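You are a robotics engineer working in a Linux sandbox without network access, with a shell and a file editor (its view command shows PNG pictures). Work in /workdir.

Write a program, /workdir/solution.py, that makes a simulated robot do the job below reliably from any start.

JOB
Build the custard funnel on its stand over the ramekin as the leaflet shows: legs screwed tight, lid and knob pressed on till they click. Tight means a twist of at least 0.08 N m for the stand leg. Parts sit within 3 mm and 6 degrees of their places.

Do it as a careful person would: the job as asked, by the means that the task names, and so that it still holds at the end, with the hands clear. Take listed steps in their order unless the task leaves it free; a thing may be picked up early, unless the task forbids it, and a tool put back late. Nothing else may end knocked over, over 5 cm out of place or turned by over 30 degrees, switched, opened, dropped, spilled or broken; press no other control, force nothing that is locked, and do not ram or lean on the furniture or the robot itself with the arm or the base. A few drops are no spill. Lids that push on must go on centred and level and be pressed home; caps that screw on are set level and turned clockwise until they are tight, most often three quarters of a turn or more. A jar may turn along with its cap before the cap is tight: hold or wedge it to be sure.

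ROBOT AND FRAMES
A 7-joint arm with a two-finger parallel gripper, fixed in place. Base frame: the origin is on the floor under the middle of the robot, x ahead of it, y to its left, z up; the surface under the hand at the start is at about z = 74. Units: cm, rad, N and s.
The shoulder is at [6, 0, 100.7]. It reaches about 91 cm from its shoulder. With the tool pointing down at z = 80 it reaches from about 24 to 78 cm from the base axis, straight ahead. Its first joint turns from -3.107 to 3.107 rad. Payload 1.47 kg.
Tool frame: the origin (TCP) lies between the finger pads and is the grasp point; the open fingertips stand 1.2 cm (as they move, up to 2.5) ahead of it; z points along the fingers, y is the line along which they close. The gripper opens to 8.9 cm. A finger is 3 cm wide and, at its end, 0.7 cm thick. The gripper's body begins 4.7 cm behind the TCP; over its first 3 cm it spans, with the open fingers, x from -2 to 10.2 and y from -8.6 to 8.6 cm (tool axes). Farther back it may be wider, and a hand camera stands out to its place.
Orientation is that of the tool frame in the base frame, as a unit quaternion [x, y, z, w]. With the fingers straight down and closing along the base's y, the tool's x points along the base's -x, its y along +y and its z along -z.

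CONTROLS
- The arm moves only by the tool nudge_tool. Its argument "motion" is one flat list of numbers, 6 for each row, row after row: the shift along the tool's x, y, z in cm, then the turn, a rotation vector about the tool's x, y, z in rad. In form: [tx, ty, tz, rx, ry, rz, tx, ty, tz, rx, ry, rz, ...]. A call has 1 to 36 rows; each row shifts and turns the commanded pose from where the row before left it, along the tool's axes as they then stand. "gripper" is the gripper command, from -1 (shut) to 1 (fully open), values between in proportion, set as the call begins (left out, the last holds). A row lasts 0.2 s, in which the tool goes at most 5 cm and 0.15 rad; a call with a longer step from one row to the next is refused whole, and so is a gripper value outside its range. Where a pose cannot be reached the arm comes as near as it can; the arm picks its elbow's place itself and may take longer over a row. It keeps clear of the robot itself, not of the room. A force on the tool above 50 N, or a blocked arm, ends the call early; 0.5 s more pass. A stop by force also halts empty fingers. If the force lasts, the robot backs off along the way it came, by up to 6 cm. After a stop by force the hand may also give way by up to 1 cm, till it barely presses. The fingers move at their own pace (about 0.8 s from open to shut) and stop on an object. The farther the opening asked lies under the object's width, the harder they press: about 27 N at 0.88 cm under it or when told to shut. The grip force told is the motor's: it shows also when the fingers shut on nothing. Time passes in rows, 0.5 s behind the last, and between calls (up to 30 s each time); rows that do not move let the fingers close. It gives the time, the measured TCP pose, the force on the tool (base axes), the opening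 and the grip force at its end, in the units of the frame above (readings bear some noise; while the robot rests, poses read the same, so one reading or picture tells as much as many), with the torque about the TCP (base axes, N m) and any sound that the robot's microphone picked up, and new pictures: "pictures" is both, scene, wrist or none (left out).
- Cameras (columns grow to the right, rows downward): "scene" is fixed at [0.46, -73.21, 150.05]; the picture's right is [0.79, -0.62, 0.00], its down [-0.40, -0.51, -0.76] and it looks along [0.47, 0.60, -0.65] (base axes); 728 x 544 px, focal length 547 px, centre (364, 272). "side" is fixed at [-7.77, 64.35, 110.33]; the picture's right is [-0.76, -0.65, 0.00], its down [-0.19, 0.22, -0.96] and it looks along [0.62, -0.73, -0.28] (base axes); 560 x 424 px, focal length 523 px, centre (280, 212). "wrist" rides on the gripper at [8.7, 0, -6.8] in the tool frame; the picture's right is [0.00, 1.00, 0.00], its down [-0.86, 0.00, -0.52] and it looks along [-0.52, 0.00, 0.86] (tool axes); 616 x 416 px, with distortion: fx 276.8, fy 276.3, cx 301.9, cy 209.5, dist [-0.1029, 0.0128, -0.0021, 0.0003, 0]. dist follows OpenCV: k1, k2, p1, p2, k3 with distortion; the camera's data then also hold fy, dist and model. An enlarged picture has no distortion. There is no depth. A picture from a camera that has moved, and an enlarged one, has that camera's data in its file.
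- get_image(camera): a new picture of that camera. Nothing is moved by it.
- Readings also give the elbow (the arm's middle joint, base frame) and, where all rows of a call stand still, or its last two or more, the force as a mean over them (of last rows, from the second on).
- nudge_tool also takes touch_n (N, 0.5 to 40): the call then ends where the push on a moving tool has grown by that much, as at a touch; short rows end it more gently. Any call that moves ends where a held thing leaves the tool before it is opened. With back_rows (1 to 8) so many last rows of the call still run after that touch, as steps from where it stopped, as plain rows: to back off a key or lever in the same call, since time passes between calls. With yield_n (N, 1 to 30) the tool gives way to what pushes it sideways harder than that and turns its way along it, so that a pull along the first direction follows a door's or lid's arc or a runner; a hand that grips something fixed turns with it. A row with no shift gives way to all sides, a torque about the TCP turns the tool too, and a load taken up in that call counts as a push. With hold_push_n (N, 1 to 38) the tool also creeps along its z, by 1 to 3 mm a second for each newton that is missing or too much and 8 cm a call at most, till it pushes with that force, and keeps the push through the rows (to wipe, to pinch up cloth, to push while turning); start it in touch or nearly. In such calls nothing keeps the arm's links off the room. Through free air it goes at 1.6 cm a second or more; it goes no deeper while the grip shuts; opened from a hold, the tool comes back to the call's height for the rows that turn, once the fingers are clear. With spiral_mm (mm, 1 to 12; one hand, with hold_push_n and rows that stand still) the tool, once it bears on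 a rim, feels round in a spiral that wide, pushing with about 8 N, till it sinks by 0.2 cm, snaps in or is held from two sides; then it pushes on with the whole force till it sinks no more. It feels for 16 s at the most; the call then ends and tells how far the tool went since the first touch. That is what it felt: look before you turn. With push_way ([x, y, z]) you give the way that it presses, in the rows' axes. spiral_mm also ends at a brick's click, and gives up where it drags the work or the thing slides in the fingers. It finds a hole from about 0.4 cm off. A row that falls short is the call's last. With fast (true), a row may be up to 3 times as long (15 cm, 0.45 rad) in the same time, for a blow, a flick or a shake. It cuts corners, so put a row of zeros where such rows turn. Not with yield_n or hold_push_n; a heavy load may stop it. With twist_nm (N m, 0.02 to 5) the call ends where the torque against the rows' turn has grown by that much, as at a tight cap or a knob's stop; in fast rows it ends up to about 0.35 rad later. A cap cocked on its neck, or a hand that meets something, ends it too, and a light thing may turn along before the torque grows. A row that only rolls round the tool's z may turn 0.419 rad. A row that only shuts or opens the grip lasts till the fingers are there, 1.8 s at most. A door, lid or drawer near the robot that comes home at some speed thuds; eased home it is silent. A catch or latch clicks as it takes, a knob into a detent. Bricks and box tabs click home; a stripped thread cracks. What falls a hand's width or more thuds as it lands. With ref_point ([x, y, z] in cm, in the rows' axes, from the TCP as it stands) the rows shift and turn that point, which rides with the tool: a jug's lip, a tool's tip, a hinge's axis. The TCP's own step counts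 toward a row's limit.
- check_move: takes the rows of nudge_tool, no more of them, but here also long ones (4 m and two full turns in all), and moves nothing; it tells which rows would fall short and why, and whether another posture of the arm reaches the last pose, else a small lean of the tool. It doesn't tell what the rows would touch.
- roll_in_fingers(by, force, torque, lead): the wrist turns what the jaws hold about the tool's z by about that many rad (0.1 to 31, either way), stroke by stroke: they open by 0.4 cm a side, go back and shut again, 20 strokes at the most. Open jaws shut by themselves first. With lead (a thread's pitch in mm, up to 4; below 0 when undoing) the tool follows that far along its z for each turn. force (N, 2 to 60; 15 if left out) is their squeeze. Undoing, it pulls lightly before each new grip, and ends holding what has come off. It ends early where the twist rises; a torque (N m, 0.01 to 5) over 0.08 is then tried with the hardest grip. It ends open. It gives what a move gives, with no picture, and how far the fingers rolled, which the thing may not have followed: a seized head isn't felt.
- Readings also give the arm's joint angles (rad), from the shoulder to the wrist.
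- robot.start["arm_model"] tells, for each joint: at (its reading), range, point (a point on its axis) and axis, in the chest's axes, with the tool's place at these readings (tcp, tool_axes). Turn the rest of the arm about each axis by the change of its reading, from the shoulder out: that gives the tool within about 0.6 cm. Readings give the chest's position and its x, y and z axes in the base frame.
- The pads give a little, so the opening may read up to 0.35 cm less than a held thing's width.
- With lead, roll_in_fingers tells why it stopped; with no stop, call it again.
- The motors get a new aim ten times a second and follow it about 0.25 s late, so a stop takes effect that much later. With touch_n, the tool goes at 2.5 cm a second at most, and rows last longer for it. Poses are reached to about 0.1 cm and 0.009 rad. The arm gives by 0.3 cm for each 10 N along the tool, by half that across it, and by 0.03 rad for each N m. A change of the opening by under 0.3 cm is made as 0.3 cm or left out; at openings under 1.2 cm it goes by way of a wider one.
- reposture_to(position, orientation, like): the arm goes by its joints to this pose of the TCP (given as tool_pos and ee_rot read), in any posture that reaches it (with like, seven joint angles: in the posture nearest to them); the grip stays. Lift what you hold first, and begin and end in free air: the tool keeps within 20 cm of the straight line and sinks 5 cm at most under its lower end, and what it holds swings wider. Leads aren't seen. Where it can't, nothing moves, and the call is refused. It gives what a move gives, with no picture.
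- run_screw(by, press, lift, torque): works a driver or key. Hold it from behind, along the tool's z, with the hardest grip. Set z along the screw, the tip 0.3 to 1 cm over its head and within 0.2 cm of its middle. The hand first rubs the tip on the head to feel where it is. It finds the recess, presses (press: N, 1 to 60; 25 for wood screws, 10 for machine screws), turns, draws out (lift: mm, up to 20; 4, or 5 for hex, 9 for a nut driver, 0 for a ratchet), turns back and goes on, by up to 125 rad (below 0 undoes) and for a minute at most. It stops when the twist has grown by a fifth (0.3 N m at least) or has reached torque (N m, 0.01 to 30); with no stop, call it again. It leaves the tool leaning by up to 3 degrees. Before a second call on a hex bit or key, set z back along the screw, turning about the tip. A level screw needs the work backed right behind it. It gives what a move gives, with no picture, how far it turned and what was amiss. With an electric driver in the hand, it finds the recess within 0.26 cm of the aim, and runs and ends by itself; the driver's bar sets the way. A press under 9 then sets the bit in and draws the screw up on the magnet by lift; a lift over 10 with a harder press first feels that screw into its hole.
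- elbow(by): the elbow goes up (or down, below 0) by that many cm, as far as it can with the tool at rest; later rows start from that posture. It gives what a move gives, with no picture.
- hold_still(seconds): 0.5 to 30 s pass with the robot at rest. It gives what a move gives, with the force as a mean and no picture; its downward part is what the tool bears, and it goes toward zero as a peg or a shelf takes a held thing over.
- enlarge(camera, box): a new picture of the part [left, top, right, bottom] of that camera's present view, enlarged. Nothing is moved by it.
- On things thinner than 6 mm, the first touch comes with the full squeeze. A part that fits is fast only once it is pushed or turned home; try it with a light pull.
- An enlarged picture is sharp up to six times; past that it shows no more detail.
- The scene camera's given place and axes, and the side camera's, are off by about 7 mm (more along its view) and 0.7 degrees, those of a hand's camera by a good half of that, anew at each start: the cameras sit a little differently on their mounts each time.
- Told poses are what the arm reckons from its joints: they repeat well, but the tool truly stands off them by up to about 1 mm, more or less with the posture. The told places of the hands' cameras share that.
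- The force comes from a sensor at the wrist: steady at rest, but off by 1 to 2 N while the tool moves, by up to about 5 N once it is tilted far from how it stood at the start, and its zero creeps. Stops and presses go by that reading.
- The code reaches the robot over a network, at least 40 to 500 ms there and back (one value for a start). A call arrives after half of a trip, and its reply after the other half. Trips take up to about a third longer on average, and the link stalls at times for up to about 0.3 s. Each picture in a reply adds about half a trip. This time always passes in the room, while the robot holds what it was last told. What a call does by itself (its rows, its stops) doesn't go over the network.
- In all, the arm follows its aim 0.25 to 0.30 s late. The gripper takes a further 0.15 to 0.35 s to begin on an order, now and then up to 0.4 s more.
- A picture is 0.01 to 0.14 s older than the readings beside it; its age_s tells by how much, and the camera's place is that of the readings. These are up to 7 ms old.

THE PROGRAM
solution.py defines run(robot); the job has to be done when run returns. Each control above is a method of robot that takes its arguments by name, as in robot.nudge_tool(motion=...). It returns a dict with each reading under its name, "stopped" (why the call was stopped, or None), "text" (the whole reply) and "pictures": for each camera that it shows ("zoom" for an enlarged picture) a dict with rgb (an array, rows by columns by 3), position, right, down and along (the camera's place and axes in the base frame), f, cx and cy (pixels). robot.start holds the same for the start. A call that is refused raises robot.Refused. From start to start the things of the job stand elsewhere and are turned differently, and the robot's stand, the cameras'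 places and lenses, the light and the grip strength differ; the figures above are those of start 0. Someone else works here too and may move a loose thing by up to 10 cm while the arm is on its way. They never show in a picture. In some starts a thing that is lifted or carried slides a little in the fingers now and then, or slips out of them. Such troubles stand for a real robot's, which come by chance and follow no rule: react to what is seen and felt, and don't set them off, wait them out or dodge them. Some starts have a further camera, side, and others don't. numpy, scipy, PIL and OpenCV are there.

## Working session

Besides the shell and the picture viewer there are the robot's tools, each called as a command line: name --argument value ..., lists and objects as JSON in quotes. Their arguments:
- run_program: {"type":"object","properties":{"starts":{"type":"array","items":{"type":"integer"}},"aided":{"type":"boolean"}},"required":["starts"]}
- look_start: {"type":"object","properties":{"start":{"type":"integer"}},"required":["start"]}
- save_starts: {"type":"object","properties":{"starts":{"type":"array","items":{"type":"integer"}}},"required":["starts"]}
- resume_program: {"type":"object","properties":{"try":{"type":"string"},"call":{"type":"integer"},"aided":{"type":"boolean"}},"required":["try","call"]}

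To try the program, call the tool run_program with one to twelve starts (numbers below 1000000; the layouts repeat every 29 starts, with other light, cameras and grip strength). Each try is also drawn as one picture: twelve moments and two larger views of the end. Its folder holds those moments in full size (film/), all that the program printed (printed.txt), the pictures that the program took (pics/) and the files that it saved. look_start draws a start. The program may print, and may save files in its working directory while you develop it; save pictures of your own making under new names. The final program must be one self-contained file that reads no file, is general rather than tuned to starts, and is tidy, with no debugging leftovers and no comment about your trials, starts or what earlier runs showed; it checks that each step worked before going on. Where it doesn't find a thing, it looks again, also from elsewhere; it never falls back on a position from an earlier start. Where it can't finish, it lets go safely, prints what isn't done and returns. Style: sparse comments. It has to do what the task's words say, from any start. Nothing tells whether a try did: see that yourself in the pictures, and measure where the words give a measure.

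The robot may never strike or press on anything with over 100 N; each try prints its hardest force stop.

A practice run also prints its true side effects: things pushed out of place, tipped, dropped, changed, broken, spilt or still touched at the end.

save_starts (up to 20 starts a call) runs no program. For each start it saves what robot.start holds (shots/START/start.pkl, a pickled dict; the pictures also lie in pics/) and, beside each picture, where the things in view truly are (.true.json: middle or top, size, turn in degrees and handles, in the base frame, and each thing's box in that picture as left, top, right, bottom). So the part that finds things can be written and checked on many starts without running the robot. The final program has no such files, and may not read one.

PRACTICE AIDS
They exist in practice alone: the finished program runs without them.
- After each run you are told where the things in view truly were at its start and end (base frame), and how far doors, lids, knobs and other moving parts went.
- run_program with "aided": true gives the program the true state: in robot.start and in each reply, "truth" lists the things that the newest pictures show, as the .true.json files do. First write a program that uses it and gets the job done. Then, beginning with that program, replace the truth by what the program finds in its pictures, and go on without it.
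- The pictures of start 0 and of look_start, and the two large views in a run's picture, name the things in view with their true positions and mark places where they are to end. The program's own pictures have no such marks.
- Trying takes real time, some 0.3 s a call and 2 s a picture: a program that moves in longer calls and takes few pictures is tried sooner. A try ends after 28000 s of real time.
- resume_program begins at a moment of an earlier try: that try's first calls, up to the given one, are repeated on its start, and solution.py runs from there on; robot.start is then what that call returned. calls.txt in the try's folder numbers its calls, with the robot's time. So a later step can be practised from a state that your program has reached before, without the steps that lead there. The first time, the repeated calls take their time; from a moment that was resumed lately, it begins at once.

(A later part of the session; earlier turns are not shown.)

```bash
cd /workdir && sed -n 1400,1710p solution.py
```

```text
        downs = [-UP] + ([-taken.pose.R @ self.rest.R[2]] if self.rest.tilt > 0.5 else [])
        guesses = [(0, taken), (0.04, last)] + [(0.03 + 0.01 * slide, taken.moved(Pose(slide * down)))
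                                                for down in downs for slide in np.arange(0.4, 3, 0.4)]
        shots, found, play = [arm.shoot([last], 0.8)], [], max(0.04, 0.004 * last.shape.radius ** 2)
        for doubt, guess in guesses:
            rating, guess = settle(guess, shots, [play, play, 0.15 if doubt else 0.08, 0.03, 0.03, 0.08],
                                   0.2 + play, frame=Pose(arm.tool(self.contact)))
            found.append((rating - doubt, guess))
        rating, best = best_of(found)
        if rating < SURE - 0.04:
            raise Trouble('it is not to be made out in the fingers')
        self.held = best.moved(arm.tool.inv)

    def tool_at(self, name, spin, height):
        """The tool's pose with the held part that far over its seat, and in line with the rod where there is one."""
        spec, seat = KINDS[kind_of(name)], self.seat(name, spin)
        if 'plunger' in self.stand:
            aside = at_height(self.stand['plunger'].pose(14.9 * UP) - seat.p, 0)
            seat = seat.shifted(aside * np.clip(height / (spec.entry - spec.seat - 1), 0, 1))
        return seat.shifted(height * UP) @ self.held.pose.inv

    def line_up(self, name, attempt):
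        """Brings the held part over its place, with the stand in sight."""
        spec = KINDS[kind_of(name)]
        low = spec.entry - spec.seat + 1
        high = max(t.cloud[:, 2].max() for t in self.stand.values()) + 3.5 - TABLE - spec.seat
        for height in (max(high, low + 2), low):
            options = self.placings(name, self.grip, self.held.pose)
            if not options:
                self.set_down(name, self.parking(name, self.rest))
                raise Trouble('it needs another grip')
            if height > low:
                placing = options[min(attempt, len(options) - 1)]
                self.travel(self.tool_at(name, placing.spin, height))
            else:
                placing = min(options, key=lambda p: abs(wrap(p.spin - placing.spin)))
                if not self.arm.line(self.tool_at(name, placing.spin, height), 0.5, touch_n=5):
                    raise Trouble('it met something')
            if not self.track_stand([self.shoot([self.stand[self.anchor]], 1)]):
                here, was = self.arm.tool, self.foot.middle
                self.search_stand()
                if height == low or norm(self.foot.middle - was) > 0.5:
                    raise Trouble('the stand has been moved')
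                self.travel(here)
            self.check_grip()
        return placing

    def lower(self, name, placing):
        """Feels the part down to its seat, or as far as the fingers can go; where it sticks, tries round about."""
        arm, spec = self.arm, KINDS[kind_of(name)]
        height, end = spec.entry - spec.seat, placing.lift or -0.5
        arm.line(self.tool_at(name, placing.spin, height))
        for k in range(30):
            aside = 0.065 * np.sqrt(k) * radial(2.4 * k)
            arm.follow([self.tool_at(name, placing.spin, h).shifted(aside)
                        for h in np.linspace(height, end, int((height - end) / 0.13) + 2)], touch_n=3)
            height = self.held.moved(arm.tool).pose.p[2] - TABLE - spec.seat
            if not self.holds():
                raise Trouble('it slipped out of the fingers')
            if kind_of(name) == 'leg' and height < 0.15:
                raise Trouble('it missed its socket')
            if height < placing.lift + spec.slack:
                return
            height += 0.45
            arm.rise(0.45)
        raise Trouble('it does not go down')

    def let_go(self, name):
        self.loose[name], self.held = self.held.moved(self.arm.tool), None
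        self.arm.grip(self.grip.opening)

    def set_down(self, name, pose):
        tool = pose @ self.held.pose.inv
        self.travel(tool.shifted(7 * UP))
        self.arm.line(tool.shifted(-0.3 * UP), 0.2, touch_n=3)
        self.let_go(name)

    def deliver(self, name, attempt):
        arm, kind = self.arm, kind_of(name)
        placing = self.line_up(name, attempt)
        clicks = arm.clicks
        self.lower(name, placing)
        if kind == 'leg':
            self.start_thread(placing.stroke)
        if kind in PRESSED and not placing.lift:
            arm.line(arm.tool.shifted(-3.2 * UP), 0.08, touch_n=24)
        if kind in PRESSED and arm.clicks > clicks:
            self.fast.add(name)
        self.let_go(name)

    # ---- fastening

    def turn(self, about, by, step, twist):
        """Turns clockwise about an upright axis, pushing down; True if that much more twist ended it."""
        arm = self.arm
        arm.follow([arm.tool.turned(rz(-a), about) for a in np.linspace(0, by, int(by / step) + 2)[1:]],
                   push_way=(-arm.tool.R[2]).tolist(), hold_push_n=4, twist_nm=twist)
        return 'torque' in (arm.stopped or '')

    def start_thread(self, stroke):
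        arm = self.arm
        self.turn(self.held.moved(arm.tool).pose(12 * UP), stroke, 0.14, 0.08 + 0.12 * lean_of(arm.tool))
        arm.rise(0.25)
        if arm.rise(0.9, stride=0.06, touch_n=4):
            raise Trouble('the thread did not take')

    def tighten(self, slack):
        arm = self.arm
        for _ in range(4):
            if not self.turn(arm.tool.p, 0.25, 0.015, max(0.04, TIGHT - (slack - arm.torque[2]))):
                return False
            if arm.torque[2] < slack + 0.015:
                return True

    def screw(self, name):
        """Turns a leg whose thread has taken, stroke by stroke, till it is tight."""
        arm = self.arm
        top = at_height(self.loose[name].pose(12 * UP), TABLE + 15.2)
        for _ in range(9):
            flat = self.loose[name].pose.yaw + PI / 2 - azimuth(top)
            heading = 2.65 - (2.65 - flat) % (PI / 3)
            tool = Pose(top, attitude(azimuth(top) + heading))
            if norm(arm.tool.p - top) > 2.5:
                self.travel(tool.shifted(6 * UP), self.grip.opening)
            else:
                if lean_of(arm.tool) > 0.04:
                    arm.line(Pose(top, attitude(azimuth(top) + polar(arm.tool)[3])))
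                arm.spin(polar(arm.tool)[3] - heading)
            if not arm.line(tool, 0.4, touch_n=5):
                raise Trouble('the fingers met something')
            slack = arm.torque[2]
            arm.grip(0)
            if not self.holds():
                raise Trouble('it is not between the fingers')
            self.held = self.loose[name].moved(arm.tool.inv)
            if self.turn(arm.tool.p, min(4.85, heading + 2.4), 0.14, 0.05) and self.tighten(slack):
                self.fast.add(name)
            self.let_go(name)
            if name in self.fast:
                return
        raise Trouble('it does not get tight')

    def press(self, name):
        """Presses a part that sits on the rod home with the fingertips."""
        arm, thing, clicks = self.arm, self.loose[name], self.arm.clicks
        width, top = (4.4, 0.95) if name == 'lid' else (0, 3.0)
        tool = Pose(thing.pose(top * UP) + fingertip(width) * UP, attitude(azimuth(thing.middle)))
        self.travel(tool.shifted(6 * UP), width)
        arm.line(tool.shifted(0.5 * UP), 0.4, touch_n=4)
        arm.line(tool.shifted(-3.2 * UP), 0.08, touch_n=32)
        if arm.clicks > clicks:
            self.fast.add(name)

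    # ---- checking

    def inspect(self, name):
        """Looks at the part on the stand; how far over its seat it sits, or None if it is not on there."""
        kind, let_go = kind_of(name), self.loose[name]
        seated = Thing(let_go.shape, self.seat(name, let_go.pose.yaw - self.foot.pose.yaw))
        self.loose[name] = seated
        self.arm.rise(4)
        if kind == 'spring':
            shots = self.look_at([seated], attitude(azimuth(seated.middle), 0.29), 1, 0.17)
        else:
            shots = self.look_at([seated, self.stand[self.anchor]], self.facing(seated), 1)
        if kind != 'spring' and not self.track_stand(shots, 0.5):
            del self.loose[name]
            self.search_stand()
            self.loose[name] = Thing(seated.shape, self.seat(name, let_go.pose.yaw - self.foot.pose.yaw))
            raise Trouble('the stand has been moved')
        for other, spread in (('funnel', [0.1, 0.1, 0, 0, 0, 0]), ('plunger', [0.05, 0.05, 0, 0.02, 0.02, 0])):
            if other in self.stand:
                thing = self.stand[other]
                rating, thing = settle(thing, shots, spread, 0.25, self.covers(thing), Pose(thing.pose.p))
                if rating > SURE:
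                    self.stand[other] = thing
        covers, seat = self.covers(seated), self.seat(name, let_go.pose.yaw - self.foot.pose.yaw)
        home, high = (best_of(settle(Thing(seated.shape, pose), shots, [0.2, 0.2, 0.2, 0.04, 0.04, 0.05], reach, covers)
                              for reach in (0.3, 0.1)) for pose in (seat, let_go.pose))
        rating, thing = high if high[0] > home[0] + 0.1 else home
        if rating < SURE:
            return None
        self.loose[name] = thing
        aside = norm((thing.middle - seat.p)[:2]) > (0.6 if 'plunger' in self.stand or kind == 'plunger' else 0.28)
        askew = thing.shape.size > 8 and thing.pose.tilt > 0.09
        return None if aside or askew else thing.pose.p[2] - seat.p[2]

    def back_off(self, name):
        """After a trouble: notes a lost part, and gets the hand into free air."""
        arm = self.arm
        if not self.held and arm.width < self.grip.opening - 0.3:
            arm.grip(self.grip.opening)
        arm.rise(np.clip(108 - arm.tool.p[2], 0, 9), stride=1.5)
        if self.held and not self.holds():
            self.let_go(name)
            last = self.loose[name]
            self.loose[name] = Thing(last.shape, stance(last.shape, BOARD).shifted(at_height(last.middle, 0)))
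        arm.unwind(109 + self.hang(arm.tool))

    def mount(self, name):
        kind, placed, tries = kind_of(name), False, 0
        self.grip = GRIPS[kind]
        for _ in range(10):
            try:
                if not placed:
                    if self.held and tries == 3:
                        self.set_down(name, self.rest)
                        self.arm.rise(5)
                        self.search_stand()
                    if not self.held:
                        tries = 0
                        self.fetch(name)
                    tries += 1
                    self.deliver(name, tries - 1)
                    placed = True
                    if kind == 'leg':
                        self.screw(name)
                height = self.inspect(name)
                if height is None or height > KINDS[kind].slack:
                    placed = name in self.fast
                    raise Trouble('it is not in its place')
                if name in self.fast or kind not in (*PRESSED, 'leg'):
                    self.stand[name] = self.loose.pop(name)
                    return
                (self.screw if kind == 'leg' else self.press)(name)
            except Trouble as trouble:
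                print(f'{name}: {trouble}')
                self.back_off(name)
        raise Trouble(f'the {name} could not be fitted')

    # ---- the last touches

    def lid_offset(self, shots):
        for name in ('lid', 'knob'):
            thing = self.stand[name]
            self.stand[name] = settle(thing, shots, [0.2, 0.2, 0, 0, 0, 0], 0.3, self.covers(thing))[1]
        return at_height(self.stand['lid'].middle - self.stand['ring'].middle, 0)

    def bar_turn(self, shots):
        bar = self.stand['bar']
        turned = (Thing(bar.shape, bar.pose @ Pose(R=rz(a))) for a in np.arange(-0.6, 0.61, 0.15))
        self.stand['bar'] = best_of(settle(t, shots, [0.1, 0.1, 0.05, 0, 0, 0.1], 0.3, self.covers(bar)) for t in turned)[1]
        return wrap(self.stand['bar'].pose.yaw - self.foot.pose.yaw, PI / 3)

    def take_hold(self, name, tool):
        """Shuts the fingers on a part of the stand; False if they met something on the way."""
        self.grip = GRIPS[name]
        self.travel(tool.shifted(6 * UP), self.grip.opening)
        if self.arm.line(tool, 0.4, touch_n=4):
            self.arm.grip(0)
        return self.holds()

    def square_bar(self, turn):
        bar = self.stand['bar'].pose
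        ends = [bar @ Pose((0, y, fingertip(GRIPS['bar'].width) - 0.2), attitude(a))
                for y in (-3.3, 3.3) for a in (-PI / 2, PI / 2)]
        tool = min(ends, key=lambda end: (not reachable(end), abs(polar(end)[3])))
        if self.take_hold('bar', tool):
            self.arm.line(tool.turned(rz(-turn), bar.p), 0.1, touch_n=6)

    def centre_funnel(self):
        arm, knob = self.arm, self.stand['knob']
        if self.take_hold('knob', Pose(knob.pose((1.1 + fingertip(GRIPS['knob'].width)) * UP), attitude(azimuth(knob.middle)))):
            for _ in range(5):
                shots = [self.shoot([self.stand['ring']], 1)]
                off = self.lid_offset(shots) if self.track_stand(shots) else 0 * UP
                if norm(off) < 0.06:
                    return
                arm.line(arm.tool.shifted(-off), 0.1, touch_n=5)

    def trim(self):
        """Sets the bar across the way to a leg, and the funnel in the middle of its ring."""
        for attempt in range(8):
            shots = self.look_at([self.stand['lid'], self.stand['ring']], self.facing(self.stand['lid']), 1)
            if not self.track_stand(shots):
                self.search_stand()
                continue
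            off, turn = self.lid_offset(shots), self.bar_turn(shots)
            if abs(turn) > 0.045:
                self.square_bar(turn)
            elif norm(off) > 0.1 + 0.03 * attempt:
                self.centre_funnel()
            else:
                return
            self.arm.grip(self.grip.opening)
            self.arm.rise(6)
        raise Trouble('the bar and the funnel could not be set straight')

    def withdraw(self):
        """Puts back what the hand still holds, and lifts the hand clear."""
        if self.held:
            with suppress(Trouble):
                self.set_down(self.left[0], self.rest)
        self.arm.rise(max(0, 110 - self.arm.tool.p[2]))


def run(robot):
    builder = Builder(robot)
    try:
        builder.survey()
        for name in STEPS:
            builder.mount(name)
        builder.trim()
        print('The funnel is built.')
    except (Trouble, robot.Refused) as trouble:
        print(f'Stopped: {trouble}. Not fitted:', ', '.join(builder.left) or 'nothing')
    builder.withdraw()
```

```bash
cd /workdir && ls runs | tail -20; cat dev/p.sh; cat dev/t_off.py; cat dev/o.sh; python3 dev/t_off.py 030_start4 030_start54 030_start57 2>&1 | tail -40
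```

```text
028_start22
028_start23
028_start24
028_start25
028_start26
028_start27
028_start28
028_start7
029_start21
029_start24
029_start25
029_start26
030_start2
030_start4
030_start49
030_start50
030_start53
030_start54
030_start55
030_start57
#!/bin/bash
# p.sh RUN part : the log of one part
awk "/== mount/{f=0} /== mount $2/{f=1} f" /workdir/runs/$1/out.txt | sed -E "s/ j \[[^]]*\]//; s/'push_way': \[[^]]*\], //; s/; the commanded pose.*//; s/the force on the tool changed by as much as was asked/touch/; s/'gripper': (-?[0-9]\.[0-9]{1,2})[0-9]*/g\1/; s/\['mean force.*//; s/ cpu [0-9.]*//; s/ +/ /g; s/\[ /[/g; s/ \]/]/g" | cut -c1-${W:-170}
exec(open('dev/load.py').read())
for run in sys.argv[1:]:
    R=pickle.load(open(f'runs/{run}/log.pkl','rb')); T={}; last=None; print(run)
    for i,r in enumerate(R):
        for t in r['truth'] or []: T[NAMES.get(t['name'],t['name'])]=t
        if (r['tag'].startswith(('inspect','trim','centre')) and (i+1==len(R) or R[i+1]['tag']!=r['tag'] or r['tag'].startswith('centre'))) and 'leg' not in r['tag'] and 'ramekin' not in r['tag']:
            f=np.array(T['foot']['centre'][:2]); o=[]
            for k in ('ring','funnel','plunger','spring','collar','lid','bar','knob'):
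                if k in T:
                    d=(tpose(T[k]).p[:2] if k=='ring' else np.array(T[k]['centre'][:2]))-f
                    if norm(d)<1.5: o.append('%s %+.2f %+.2f'%(k[:3],*d)+('' if k!='ring' else ' t%.1f'%T[k]['tilt']))
            print('  %-16s'%r['tag'],' | '.join(o))
print(T['foot'])
#!/bin/bash
# compact log view: o.sh RUN from to
sed -n "${2:-1},${3:-\$}p" /workdir/runs/$1/out.txt | sed -E "s/ j \[[^]]*\]//; s/'push_way': \[[^]]*\], //; s/; the commanded pose.*//; s/the force on the tool changed by as much as was asked/touch/; s/'gripper': (-?[0-9]\.[0-9]{1,2})[0-9]*/g\1/; s/ +/ /g; s/\[ /[/g; s/ \]/]/g" | cut -c1-${W:-190}
030_start4
  inspect ring     rin +0.04 +0.02 t0.0
  inspect funnel   rin +0.14 +0.02 t0.0 | fun +0.20 +0.10
  inspect plunger  rin +0.14 +0.02 t0.0 | fun +0.20 +0.10 | plu +0.20 +0.10
  inspect strainer rin +0.14 +0.02 t0.0 | fun +0.20 +0.10 | plu +0.20 +0.10
  inspect spring   rin +0.14 +0.02 t0.0 | fun +0.20 +0.10 | plu +0.20 +0.00 | spr +0.30 +0.00
  inspect collar   rin +0.14 +0.02 t0.0 | fun +0.20 +0.10 | plu +0.30 +0.00 | spr +0.30 +0.00 | col +0.40 +0.00
  inspect lid      rin +0.14 +0.02 t0.0 | fun +0.20 +0.10 | plu +0.20 +0.10 | spr +0.20 +0.10 | col +0.30 +0.10 | lid +0.20 +0.10
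  inspect bar      rin +0.14 +0.02 t0.0 | fun +0.20 +0.10 | plu +0.20 +0.10 | spr +0.20 +0.10 | col +0.30 +0.10 | lid +0.20 +0.10 | bar +0.20 +0.10
  inspect knob     rin +0.14 +0.02 t0.0 | fun +0.20 +0.10 | plu +0.20 +0.10 | spr +0.20 +0.10 | col +0.30 +0.10 | lid +0.20 +0.10 | bar +0.20 +0.10 | kno +0.30 +0.10
  trim             rin +0.14 +0.02 t0.0 | fun +0.20 +0.10 | plu +0.20 +0.10 | spr +0.20 +0.10 | col +0.30 +0.10 | lid +0.20 +0.10 | bar +0.20 +0.10 | kno +0.30 +0.10
030_start54
  inspect ring     rin +0.00 +0.03 t0.0
  inspect funnel   rin +0.00 -0.07 t0.0 | fun +0.10 -0.10
  inspect plunger  rin +0.00 +0.03 t0.0 | fun +0.10 -0.10 | plu +0.10 -0.10
  inspect strainer rin +0.00 -0.07 t0.0 | fun +0.10 -0.10 | plu +0.10 -0.10
  inspect spring   rin +0.00 -0.07 t0.0 | fun +0.10 -0.10 | plu +0.10 -0.10 | spr +0.10 -0.20
  inspect collar   rin +0.00 -0.07 t0.0 | fun +0.10 -0.10 | plu +0.10 -0.10 | spr +0.10 -0.20 | col +0.10 -0.10
  inspect lid      rin +0.10 -0.07 t0.0 | fun +0.10 -0.10 | plu +0.10 -0.10 | spr +0.10 -0.20 | col +0.20 -0.10 | lid +0.10 -0.10
  inspect bar      rin +0.10 -0.07 t0.0 | fun +0.10 -0.10 | plu +0.20 -0.10 | spr +0.20 -0.20 | col +0.20 -0.10 | lid +0.10 -0.10 | bar +0.20 -0.20
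  inspect knob     rin +0.10 -0.07 t0.0 | fun +0.10 -0.10 | plu +0.20 -0.10 | spr +0.20 -0.20 | col +0.20 -0.10 | lid +0.10 -0.10 | bar +0.20 -0.20 | kno +0.20 -0.10
  trim             rin +0.10 -0.07 t0.0 | fun +0.10 -0.10 | plu +0.20 -0.10 | spr +0.20 -0.20 | col +0.20 -0.10 | lid +0.10 -0.10 | bar +0.20 -0.20 | kno +0.20 -0.10
030_start57
  inspect ring     rin +0.00 -0.02 t0.0
  inspect funnel   rin +0.10 -0.02 t0.0 | fun +0.20 +0.10
  inspect plunger  rin +0.10 -0.02 t0.0 | fun +0.20 +0.10 | plu +0.20 +0.10
  inspect strainer rin +0.10 -0.02 t0.0 | fun +0.20 +0.10 | plu +0.20 +0.10
  inspect spring   rin +0.10 -0.02 t0.0 | fun +0.20 +0.10 | plu +0.10 +0.10 | spr +0.10 +0.20
  inspect collar   rin +0.10 -0.02 t0.0 | fun +0.20 +0.10 | plu +0.10 +0.20 | spr +0.00 +0.20 | col +0.10 +0.20
  inspect lid      rin +0.10 -0.02 t0.0 | fun +0.10 +0.20 | plu +0.10 +0.20 | spr +0.10 +0.20 | col +0.20 +0.20 | lid +0.10 +0.20
  inspect bar      rin +0.10 -0.02 t0.0 | fun +0.10 +0.20 | plu +0.20 +0.20 | spr +0.10 +0.20 | col +0.20 +0.20 | lid +0.10 +0.20 | bar +0.20 +0.20
  inspect knob     rin +0.10 -0.02 t0.0 | fun +0.20 +0.10 | plu +0.20 +0.10 | spr +0.10 +0.20 | col +0.20 +0.20 | lid +0.20 +0.10 | bar +0.20 +0.10 | kno +0.20 +0.10
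  trim             rin +0.10 -0.02 t0.0 | fun +0.20 +0.10 | plu +0.20 +0.10 | spr +0.10 +0.20 | col +0.20 +0.20 | lid +0.20 +0.10 | bar +0.20 +0.10 | kno +0.20 +0.10
  centre_funnel    rin +0.10 -0.02 t0.0 | fun +0.20 +0.10 | plu +0.20 +0.10 | spr +0.10 +0.20 | col +0.20 +0.20 | lid +0.20 +0.20 | bar +0.20 +0.10 | kno +0.20 +0.10
  centre_funnel    rin +0.10 -0.02 t0.0 | fun +0.20 +0.10 | plu +0.20 +0.00 | spr +0.10 +0.00 | col +0.20 +0.10 | lid +0.20 +0.10 | bar +0.20 +0.00 | kno +0.20 +0.00
  centre_funnel    rin +0.10 -0.02 t0.0 | fun +0.10 +0.00 | plu +0.10 +0.00 | spr +0.10 +0.00 | col +0.10 +0.00 | lid +0.10 +0.00 | bar +0.20 +0.00 | kno +0.20 -0.10
  trim             rin +0.10 -0.02 t0.0 | fun +0.10 +0.00 | plu +0.10 -0.10 | spr +0.00 -0.10 | col +0.10 -0.10 | lid +0.10 +0.00 | bar +0.20 -0.10 | kno +0.10 -0.10
{'name': 'stand foot', 'centre': [43.5, -16.1, 75.1], 'size': [16.0, 16.0, 2.2], 'yaw': -79.0, 'tilt': 0, 'foot_top_z': [74.0, 76.2]}
```

```bash
cd /workdir && bash dev/p.sh 030_start57 funnel | cut -c1-220 | head -70
```

```text
== mount funnel call 232
 #233 t595.2 n6 {g1.0} [41.93 -4.69 95.47] F [0.1 0.4 -0.1] Mz -0.01 w 8.88 
 #235 t597.7 n6 {g1.0} [40.06 11.1 94.07] F [-0.3 0.2 -0.1] Mz -0.01 w 8.88 
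 settle funnel 0.66 [43.65 3.63 80.81] by [0.15 -0.07 0.01] err [-0.05 0.03 0.01] tilt 0.2/0
 settle funnel 0.65 [43.65 3.63 80.81] by [-0.1 -0.07 0.01] err [-0.05 0.03 0.01] tilt 0.2/0
 settle funnel 0.07 [41.58 5.4 78.22] by [0.08 -0.29 0.02] err [-2.12 1.8 -2.58] tilt 66.7/0
 settle funnel 0.66 [43.65 3.63 80.81] by [-0. -0. -0.] err [-0.05 0.03 0.01] tilt 0.2/0
 > examine funnel 0 
 > choose_hold funnel w 0.5 cost 0.68 lean 0.00 head 0.03 open 2.6 contact [-0. 0. 1.51]
 #237 t603.9 n2 {g-0.41} [42.68 7.62 90.51] F [-0.3 0.5 -0.2] Mz 0.0 w 2.6 
 settle funnel 0.65 [43.67 3.63 80.81] by [0.02 0. 0.] err [-0.03 0.03 0.01] tilt 0.0/0
 #239 t607.5 n12 {'touch_n': 4} [42.66 7.81 87.42] F [-0.3 0.5 -0.3] Mz 0.0 w 2.6 
 #240 t609.0 n1 {g-1.0} [42.69 7.78 87.44] F [0.5 -0.5 0.4] Mz 0.03 w 0.56 
 #241 t610.0 n1 [42.64 7.79 87.66] F [-0.1 0.2 -1.7] Mz 0.0 w 0.56 
 #242 t613.9 n15 {'touch_n': 6} [42.62 7.79 92.73] F [-0.3 0.7 -2.] Mz -0.01 w 0.56 
 > fetch funnel 
 #243 t617.9 n15 [45.2 -12.21 106.55] F [-0.1 0.7 -1.5] Mz -0.01 w 0.52 
 > track_stand True 0.54 [43.41 -16.16 89.88] -109.0 err [-0.1 -0.03 0.08] tilt 0.4/0
 > check_grip by [-0.18 0.01 -0.65] err [-0.16 -0.1 -0.1] tilt 0.8/0
 #246 t624.0 n19 {'touch_n': 5} [44.85 -12.11 98.62] F [-0.3 0.3 -1.7] Mz -0.01 w 0.52 
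 > track_stand True 0.61 [43.45 -16.16 89.88] -109.0 err [-0.05 -0.04 0.08] tilt 0.4/0
 > check_grip by [0.03 0.02 0.01] err [-0.17 -0.03 -0.04] tilt 0.3/1
 > line_up funnel 0 [0. 0.79 0. 0.]
 #249 t626.3 n1 [45.01 -12.19 97.42] F [0. 0.5 -1.9] Mz 0.0 w 0.56 
 #250 t629.4 n33 {'touch_n': 3} [45. -12.14 96.4] F [-0.4 0.2 -1.3] Mz 0.0 w 0.56 ["stopped in row 11: touch
 #251 t630.4 n1 [45.05 -12.05 96.9] F [0. 0.4 -1.7] Mz -0.01 w 0.56 
 #252 t635.6 n28 {'touch_n': 3} [45.01 -12.12 94.37] F [0.3 0.4 0.2] Mz -0.01 w 0.52 ["stopped in row 22: touch
 #253 t636.8 n1 [44.97 -12.1 94.76] F [-0.4 0.3 -1.7] Mz -0.01 w 0.52 
 #254 t639.3 n13 {'touch_n': 3} [45.07 -12.26 94.36] F [-0.2 0.3 0.5] Mz -0.01 w 0.52 ["stopped in row 8: touch
 #255 t640.3 n1 [44.96 -12.24 94.73] F [-0.5 0.4 -2.1] Mz -0.01 w 0.52 
 #256 t642.8 n13 {'touch_n': 3} [45.18 -12.05 94.37] F [-0.4 0.1 0.4] Mz 0.0 w 0.52 ["stopped in row 8: touch
 #257 t643.8 n1 [45.19 -12.04 94.82] F [-0.4 0.3 -1.3] Mz -0.01 w 0.52 
 #258 t646.1 n13 {'touch_n': 3} [44.89 -12.17 94.38] F [-0.2 0.2 -1.4] Mz 0.0 w 0.52 ["stopped in row 8: touch
 #259 t647.1 n1 [44.87 -12.17 94.83] F [-0.3 0.1 -1.7] Mz 0.01 w 0.52 
 #260 t649.4 n13 {'touch_n': 3} [45.19 -12.19 94.39] F [-0.5 0.1 -0.8] Mz 0.0 w 0.52 ["stopped in row 8: touch
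 #261 t650.5 n1 [45.15 -12.16 94.81] F [-0.2 0.1 -1.5] Mz 0.0 w 0.52 
 #262 t652.8 n13 {'touch_n': 3} [45. -12.02 94.35] F [0.3 0.3 -0.1] Mz 0.01 w 0.52 ["stopped in row 8: touch
 #263 t653.8 n1 [44.92 -11.98 94.85] F [-0.4 0.4 -1.7] Mz -0.01 w 0.52 
 #264 t656.0 n13 {'touch_n': 3} [45.08 -12.32 94.36] F [-0.3 0.7 0.8] Mz -0.01 w 0.52 ["stopped in row 7: touch
 #265 t657.1 n1 [45.05 -12.3 94.82] F [-0.1 0.1 -1.8] Mz -0.01 w 0.52 
 #266 t659.4 n13 {'touch_n': 3} [45.18 -12.05 94.38] F [-0.3 0.3 -1.4] Mz 0.0 w 0.52 ["stopped in row 8: touch
 #267 t660.4 n1 [45.15 -12.06 94.85] F [-0.3 0.2 -1.8] Mz -0.01 w 0.52 
 #268 t662.7 n13 {'touch_n': 3} [44.87 -12.12 94.35] F [-0.3 0.5 0.8] Mz -0.01 w 0.52 ["stopped in row 8: touch
 #269 t663.8 n1 [44.83 -12.09 94.78] F [-0.1 0.6 -1.9] Mz -0.01 w 0.52 
 #270 t666.1 n13 {'touch_n': 3} [45.16 -12.28 94.35] F [-0.5 0.5 0.3] Mz -0.02 w 0.52 ["stopped in row 8: touch
 #271 t667.2 n1 [45.15 -12.28 94.83] F [-0.1 0.2 -1.6] Mz -0.01 w 0.52 
 #272 t669.2 n13 {'touch_n': 3} [45.07 -11.92 94.38] F [-0.2 0.4 -0.5] Mz 0.0 w 0.52 ["stopped in row 6: touch
 #273 t670.2 n1 [45.01 -11.87 94.83] F [-0.3 0. -1.8] Mz -0.01 w 0.52 
 #274 t672.6 n13 {'touch_n': 3} [44.93 -12.34 94.36] F [-0.4 0.6 0.3] Mz -0.01 w 0.52 ["stopped in row 8: touch
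 #275 t673.6 n1 [44.91 -12.33 94.82] F [-0.1 0.4 -1.7] Mz -0.01 w 0.52 
 #276 t675.9 n13 {'touch_n': 3} [45.26 -12.16 94.35] F [-0.2 0.6 0.3] Mz -0.01 w 0.52 ["stopped in row 8: touch
 #277 t676.9 n1 [45.21 -12.11 94.75] F [0. 0.3 -1.8] Mz 0.0 w 0.52 
 #278 t679.3 n13 {'touch_n': 3} [44.9 -11.98 94.38] F [-0.4 0.5 -1.5] Mz 0.0 w 0.52 ["stopped in row 8: touch
 #279 t680.3 n1 [44.87 -11.97 94.84] F [-0.1 -0.1 -1.7] Mz -0.01 w 0.52 
 #280 t682.6 n13 {'touch_n': 3} [45. -12.4 94.38] F [-0.2 0.1 -1.9] Mz 0.0 w 0.52 ["stopped in row 7: touch
 #281 t683.6 n1 [44.99 -12.37 94.83] F [-0.4 0.3 -1.7] Mz -0.01 w 0.52 
 #282 t686.0 n13 {'touch_n': 3} [45.25 -12.01 94.38] F [-0.6 0. -1.7] Mz -0.01 w 0.52 ["stopped in row 8: touch
 #283 t687.0 n1 [45.22 -12. 94.82] F [-0.2 0.3 -1.8] Mz 0.0 w 0.52 
 #284 t689.4 n13 {'touch_n': 3} [44.8 -12.18 94.35] F [-0.4 0.3 -0.1] Mz 0.0 w 0.52 ["stopped in row 8: touch
 #285 t690.4 n1 [44.74 -12.17 94.78] F [0. 0.2 -1.7] Mz 0.0 w 0.52 
 #286 t692.8 n13 {'touch_n': 3} [45.21 -12.22 94.38] F [-0.3 0.2 -1.6] Mz -0.01 w 0.52 ["stopped in row 8: touch
 #287 t693.8 n1 [45.25 -12.25 94.81] F [-0.7 0.8 -1.7] Mz -0.05 w 0.52 
 #288 t696.1 n13 {'touch_n': 3} [45.05 -11.89 94.37] F [-0.5 0.3 0.4] Mz 0.0 w 0.52 ["stopped in row 8: touch
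 #289 t697.1 n1 [45.02 -11.86 94.8] F [-0.2 0.4 -1.8] Mz 0.0 w 0.52 
 #290 t699.3 n13 {'touch_n': 3} [44.84 -12.32 94.43] F [0.1 1.2 -1.7] Mz 0.0 w 0.52 ["stopped in row 7: touch
 #291 t700.4 n1 [44.82 -12.35 94.92] F [-0.1 0.5 -1.7] Mz -0.01 w 0.52 
 #292 t701.7 n13 {'touch_n': 3} [45.22 -12.09 94.81] F [-0.8 -0.2 -1.7] Mz -0.02 w 0.52 ["stopped in row 3: touch
 #293 t702.8 n1 [45.23 -12.07 95.22] F [-1.7 -1.3 -2.6] Mz -0.07 w 0.52 
 #294 t705.8 n16 {'touch_n': 3} [44.81 -11.99 94.38] F [-0.5 0.4 -1.5] Mz -0.01 w 0.52 ["stopped in row 11: touch
 #295 t706.8 n1 [44.81 -11.99 94.84] F [-0.3 0.4 -1.5] Mz -0.01 w 0.52 
```

```bash
cd /workdir && bash dev/p.sh 030_start57 funnel | cut -c1-200 | tail -n +85 | head -50; echo ------; bash dev/p.sh 030_start4 funnel | cut -c1-200 | grep -v "n13\| n1 \[" | head -70
```

```text
!! funnel: it does not go down
 #310 t731.8 n9 [45.27 -12. 104.26] F [-0.1 0.3 -1.8] Mz 0.0 w 0.52 
 #311 t734.1 n7 [43.37 -11.82 107.2] F [0.1 0.4 -1.2] Mz 0.01 w 0.52 
 > track_stand True 0.55 [43.5 -16.11 89.88] -109.0 err [-0.11 0.01 0.08] tilt 0.4/0
 > check_grip by [0. 0.22 -0.5] err [-0.06 -0.01 0.04] tilt 1.7/2
 #314 t740.3 n19 {'touch_n': 5} [43.35 -11.86 98.86] F [0. 0.6 -1.4] Mz 0.0 w 0.52 
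 > track_stand True 0.64 [43.53 -16.11 89.88] -109.0 err [-0.07 0.01 0.08] tilt 0.4/0
 > check_grip by [-0.03 0.09 -0.07] err [-0.13 0.09 0.06] tilt 0.6/0
 > line_up funnel 1 [0.03 1.18 0. 0.]
 #317 t742.6 n1 [43.4 -11.82 97.84] F [-0.1 0.3 -1.7] Mz 0.0 w 0.52 
 #318 t749.4 n33 {'touch_n': 3} [43.56 -11.7 94.41] F [-0.1 0.6 -1.6] Mz 0.01 w 0.52 ["stopped in row 30: touch
 > lower funnel 
 #319 t750.9 n1 {g-0.41} [43.5 -11.64 94.45] F [0.1 0.6 0.1] Mz -0.01 w 2.6 
 #320 t752.1 n2 [43.46 -11.67 98.37] F [0. 0.6 -0.2] Mz -0.01 w 2.6 
 #321 t754.2 n6 {g1.0} [43.13 -8.53 97.67] F [0.1 0.4 -0.1] Mz 0.0 w 8.88 
 #323 t756.6 n6 {g1.0} [37.75 -21.07 97.63] F [0.3 0.4 0.3] Mz -0.01 w 8.88 
 > track_stand 0.5 True 0.54 [43.53 -16.11 89.88] -109.1 err [-0.07 0.01 0.08] tilt 0.4/0
 settle funnel 0.67 [43.59 -15.98 86.61] by [0.06 0.12 0.01] err [-0.11 0.02 0.01] tilt 0.4/0
 settle funnel 0.67 [43.59 -15.98 86.61] by [0.06 0.12 0.01] err [-0.11 0.02 0.01] tilt 0.4/0
 settle funnel 0.67 [43.59 -15.98 86.61] by [-0.1 0.01 -0.13] err [-0.11 0.02 0.01] tilt 0.4/0
 settle funnel 0.67 [43.59 -15.98 86.61] by [-0.1 0.01 -0.13] err [-0.11 0.02 0.01] tilt 0.4/0
 > inspect funnel 0.012133475193493837
 > mount funnel 
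------
== mount funnel call 237
 #238 t573.8 n8 {g1.0} [41.09 -8.42 95.54] F [-0.2 0.1 0.1] Mz 0.0 w 8.88 
 #240 t575.9 n6 {g1.0} [40.59 7.29 94.21] F [0. 0.1 0.] Mz 0.0 w 8.88 
 settle funnel 0.71 [43.17 -0.38 80.82] by [0.03 -0.12 0.02] err [0.17 -0.18 0.02] tilt 0.5/0
 settle funnel 0.71 [43.17 -0.39 80.82] by [0.03 0.13 0.02] err [0.17 -0.19 0.02] tilt 0.5/0
 settle funnel 0.03 [41.58 2.13 78.13] by [0.18 0.14 -0.06] err [-1.42 2.33 -2.67] tilt 65.3/0
 settle funnel 0.71 [43.17 -0.39 80.82] by [0. 0. 0.] err [0.17 -0.19 0.02] tilt 0.5/0
 > examine funnel 0 
 > choose_hold funnel w 0.5 cost 0.66 lean 0.00 head 0.11 open 2.6 contact [-0. 0. 1.51]
 #242 t582.2 n6 {g-0.41} [43.19 -4.71 90.41] F [0.2 0.3 0.] Mz 0.0 w 2.56 
 settle funnel 0.67 [43.19 -0.41 80.82] by [0.02 -0.02 0.] err [0.19 -0.21 0.02] tilt 0.0/0
 #244 t585.7 n12 {'touch_n': 4} [43.09 -4.66 87.44] F [-0.1 0. 0.2] Mz 0.0 w 2.56 
 #245 t587.1 n1 {g-1.0} [43.07 -4.62 87.46] F [-1.3 2. 0.6] Mz 0.07 w 0.53 
 #247 t591.7 n15 {'touch_n': 6} [43.1 -4.63 92.67] F [0. 0.1 -1.5] Mz 0.0 w 0.53 
 > fetch funnel 
 #248 t595.6 n15 [32.53 -22.58 106.53] F [0. 0.1 -1.7] Mz 0.0 w 0.53 
 > track_stand True 0.55 [34.66 -18.76 89.9] -80.5 err [0.22 -0.18 0.1] tilt 0.4/0
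 > check_grip by [-0.05 -0.03 -0.] err [0.16 -0.22 -0.] tilt 1.1/0
 #251 t601.3 n20 {'touch_n': 5} [32.5 -22.25 97.84] F [-0.1 0. -1.8] Mz 0.0 w 0.53 
 > track_stand True 0.63 [34.64 -18.83 89.9] -80.4 err [0.2 -0.24 0.1] tilt 0.4/0
 > check_grip by [0. -0.05 0.03] err [0.15 -0.21 -0.] tilt 0.2/1
 > line_up funnel 0 [0.56 5.11 0. 0.]
 #255 t609.1 n33 {'touch_n': 3} [32.63 -22.36 93.86] F [-0.1 0.1 -1.2] Mz 0.0 w 0.53 ["stopped in row 26: touch
 #257 t612.3 n14 {'touch_n': 3} [32.48 -22.34 93.88] F [0. 0.2 0.2] Mz 0.01 w 0.53 ["stopped in row 8: touch
 #259 t615.6 n14 {'touch_n': 3} [32.54 -22.5 93.88] F [-0.2 0. -0.5] Mz 0.02 w 0.53 ["stopped in row 8: touch
 #261 t618.6 n14 {'touch_n': 3} [32.6 -22.28 93.85] F [0. -0.2 0.] Mz 0.0 w 0.53 ["stopped in row 8: touch
 #263 t621.7 n14 {'touch_n': 3} [32.45 -22.44 93.82] F [-0.4 0.1 -0.1] Mz 0.02 w 0.53 ["stopped in row 8: touch
 #271 t633.5 n14 {'touch_n': 3} [32.64 -22.29 93.94] F [-0.3 -0.2 -1.6] Mz 0.02 w 0.53 ["stopped in row 6: touch
 #273 t636.8 n14 {'touch_n': 3} [32.43 -22.36 93.84] F [-0.2 0.2 0.2] Mz 0.01 w 0.53 ["stopped in row 8: touch
 #275 t639.9 n14 {'touch_n': 3} [32.58 -22.51 93.89] F [-0.3 0.3 -1.4] Mz 0.0 w 0.53 ["stopped in row 8: touch
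 #277 t643.1 n14 {'touch_n': 3} [32.54 -22.23 93.82] F [-0.7 -0.9 -0.9] Mz -0.01 w 0.53 ["stopped in row 8: touch
 #281 t649.2 n14 {'touch_n': 3} [32.64 -22.42 93.83] F [-0.4 0.1 -1.4] Mz 0.01 w 0.53 ["stopped in row 8: touch
 #285 t655.5 n14 {'touch_n': 3} [32.54 -22.54 93.86] F [-0.3 0. -0.1] Mz 0.0 w 0.53 ["stopped in row 8: touch
 #287 t657.8 n14 {'touch_n': 3} [32.66 -22.27 94.26] F [-2.5 -1.4 -0.7] Mz 0.04 w 0.53 ["stopped in row 3: touch
 #289 t661.7 n17 {'touch_n': 3} [32.29 -22.37 93.86] F [-0.2 0. -1.3] Mz 0.01 w 0.53 ["stopped in row 12: touch
 #291 t664.1 n14 {'touch_n': 3} [32.65 -22.54 94.12] F [-1.1 0.7 -1.5] Mz 0.05 w 0.53 ["stopped in row 4: touch
 #293 t666.5 n16 {'touch_n': 3} [32.55 -22.18 94.52] F [-0.5 -0.5 -1.8] Mz -0.01 w 0.53 ["stopped in row 4: touch
 #295 t670.6 n18 {'touch_n': 3} [32.4 -22.6 93.81] F [-0.2 0.3 0.1] Mz 0.0 w 0.53 ["stopped in row 13: touch
 #299 t676.7 n17 {'touch_n': 3} [32.37 -22.22 93.85] F [0.3 -0.3 -1.5] Mz -0.03 w 0.53 ["stopped in row 11: touch
 #301 t679.8 n14 {'touch_n': 3} [32.53 -22.6 93.85] F [-0.1 0. -0.5] Mz 0.01 w 0.53 ["stopped in row 8: touch
 #303 t681.9 n14 {'touch_n': 3} [32.63 -22.27 94.3] F [-2. -2.1 -1.6] Mz -0.01 w 0.53 ["stopped in row 3: touch
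 #305 t685.7 n17 {'touch_n': 3} [32.28 -22.44 93.83] F [-0.6 0.2 0.1] Mz 0.01 w 0.53 ["stopped in row 11: touch
 #307 t688.0 n14 {'touch_n': 3} [32.72 -22.48 94.22] F [-1.3 0.2 -1.6] Mz 0.04 w 0.53 ["stopped in row 4: touch
 #309 t690.8 n16 {'touch_n': 3} [32.44 -22.15 94.37] F [-0.1 -0.5 -1.5] Mz -0.02 w 0.53 ["stopped in row 6: touch
 #311 t693.3 n17 {'touch_n': 3} [32.4 -22.56 94.55] F [-0.2 1. -2.2] Mz 0.0 w 0.53 ["stopped in row 5: touch
 #313 t695.5 n19 {'touch_n': 3} [32.71 -22.3 95.] F [-2.6 -1.1 -1.7] Mz 0.04 w 0.53 ["stopped in row 3: touch
!! funnel: it does not go down
 #315 t698.9 n9 [32.81 -22.27 104.44] F [-0.4 -0.2 -1.9] Mz 0.01 w 0.55 
 > track_stand True 0.52 [34.69 -18.82 89.9] -80.8 err [0.15 -0.14 0.1] tilt 0.4/0
 > check_grip by [-0.13 -0.11 -0.62] err [0.09 -0.16 0.06] tilt 2.0/2
 #319 t705.5 n19 {'touch_n': 5} [32.5 -22.37 98.41] F [0.1 0.3 -1.5] Mz -0.01 w 0.55 
 > track_stand True 0.60 [34.7 -18.83 89.9] -80.6 err [0.16 -0.14 0.1] tilt 0.4/0
 > check_grip by [0.06 -0.02 -0.05] err [0.2 -0.23 0.03] tilt 0.5/1
 > line_up funnel 1 [0.14 5.11 0. 0.]
 #323 t713.9 n33 {'touch_n': 3} [32.61 -22.38 93.99] F [-0.9 -0.1 -1.9] Mz 0.01 w 0.55 ["stopped in row 29: touch
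 > lower funnel 
 #324 t715.2 n1 {g-0.41} [32.62 -22.39 94.01] F [-0.1 0. -0.2] Mz 0.01 w 2.59 
 #325 t716.3 n2 [32.64 -22.24 98.07] F [-0.3 0. -0.2] Mz -0.01 w 2.59 
 #326 t717.9 n2 {g1.0} [28.27 -22.93 97.75] F [-0.1 -0.1 -0.2] Mz 0.0 w 8.83 
 #328 t720.1 n6 {g1.0} [35.75 -11.46 97.77] F [-0.2 -0.1 0.] Mz 0.01 w 8.83 
 > track_stand 0.5 True 0.56 [34.66 -18.83 89.9] -80.6 err [0.12 -0.24 0.1] tilt 0.4/0
 settle funnel 0.69 [34.75 -18.74 86.66] by [0.09 0.09 0.06] err [0.15 -0.24 0.06] tilt 0.5/0
 settle funnel 0.69 [34.75 -18.74 86.66] by [0.09 0.09 0.06] err [0.15 -0.24 0.06] tilt 0.5/0
 settle funnel 0.69 [34.76 -18.74 86.66] by [-0.01 0.04 -0.13] err [0.16 -0.24 0.06] tilt 0.5/0
 settle funnel 0.69 [34.76 -18.74 86.66] by [-0.01 0.04 -0.13] err [0.16 -0.24 0.06] tilt 0.5/0
 > inspect funnel 0.06302143963546314
 > mount funnel 
```

```bash
cd /workdir; cat dev/hook.py | head -120
```

```text
# ---- dev harness
import pickle as _pk, builtins as _b, time as _time, traceback as _tb
np.set_printoptions(precision=2,suppress=True,linewidth=220)
_out=open('out.txt','w')
def log(*a): _b.print(*a,file=_out,flush=True)
class Spy:
    def __init__(s,robot,n=0):
        s.r=robot; s.start=robot.start; s.Refused=robot.Refused; s.n=n; s.rec=[]; s.last=robot.start; s.tag=''; s.T={}; s.see(robot.start)
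    def see(s,d):
        new={}
        for t in d.get('truth') or []: new.setdefault(t['name'],[]).append(t)
        s.T.update(new)
    def __getattr__(s,name):
        def call(**k):
            d=getattr(s.r,name)(**k); s.n+=1; s.see(d)
            if 'tool_pos' in d: s.last=d
            for cam,p in (d.get('pictures') or {}).items():
                p['id']=f'{s.n:03d}_{cam}'
                s.rec.append(dict(id=p['id'],tag=s.tag,p=s.last['tool_pos'],q=s.last['ee_rot'],w=s.last['width'],truth=d.get('truth'),cam=k.get('camera')))
            if name not in('get_image','enlarge'):
                extra=[l for l in d['text'].split('\n') if l.split(':')[0] not in ('clock','tool_pos','ee_rot','wrist_force','ft_torque','width','grasp_force','joint angles','elbow','chest position','chest axes',"joints allow a turn about the tool's z of")]
                o={a:b for a,b in k.items() if a!='motion'}
                log(f"  #{s.n} t{d.get('clock')} n{len(k.get('motion',[]))//6}",o or '',np.array(d.get('tool_pos',0)),'F',np.array(d.get('wrist_force',0)),'Mz',d.get('ft_torque',[0]*3)[2],'w',d.get('width'),'j',np.array(d.get('joint angles',[0]*7))[[2,4,5,6]],extra or '')
            return d
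        return call
    def save(s): _pk.dump(s.rec,open('log.pkl','wb'))
```

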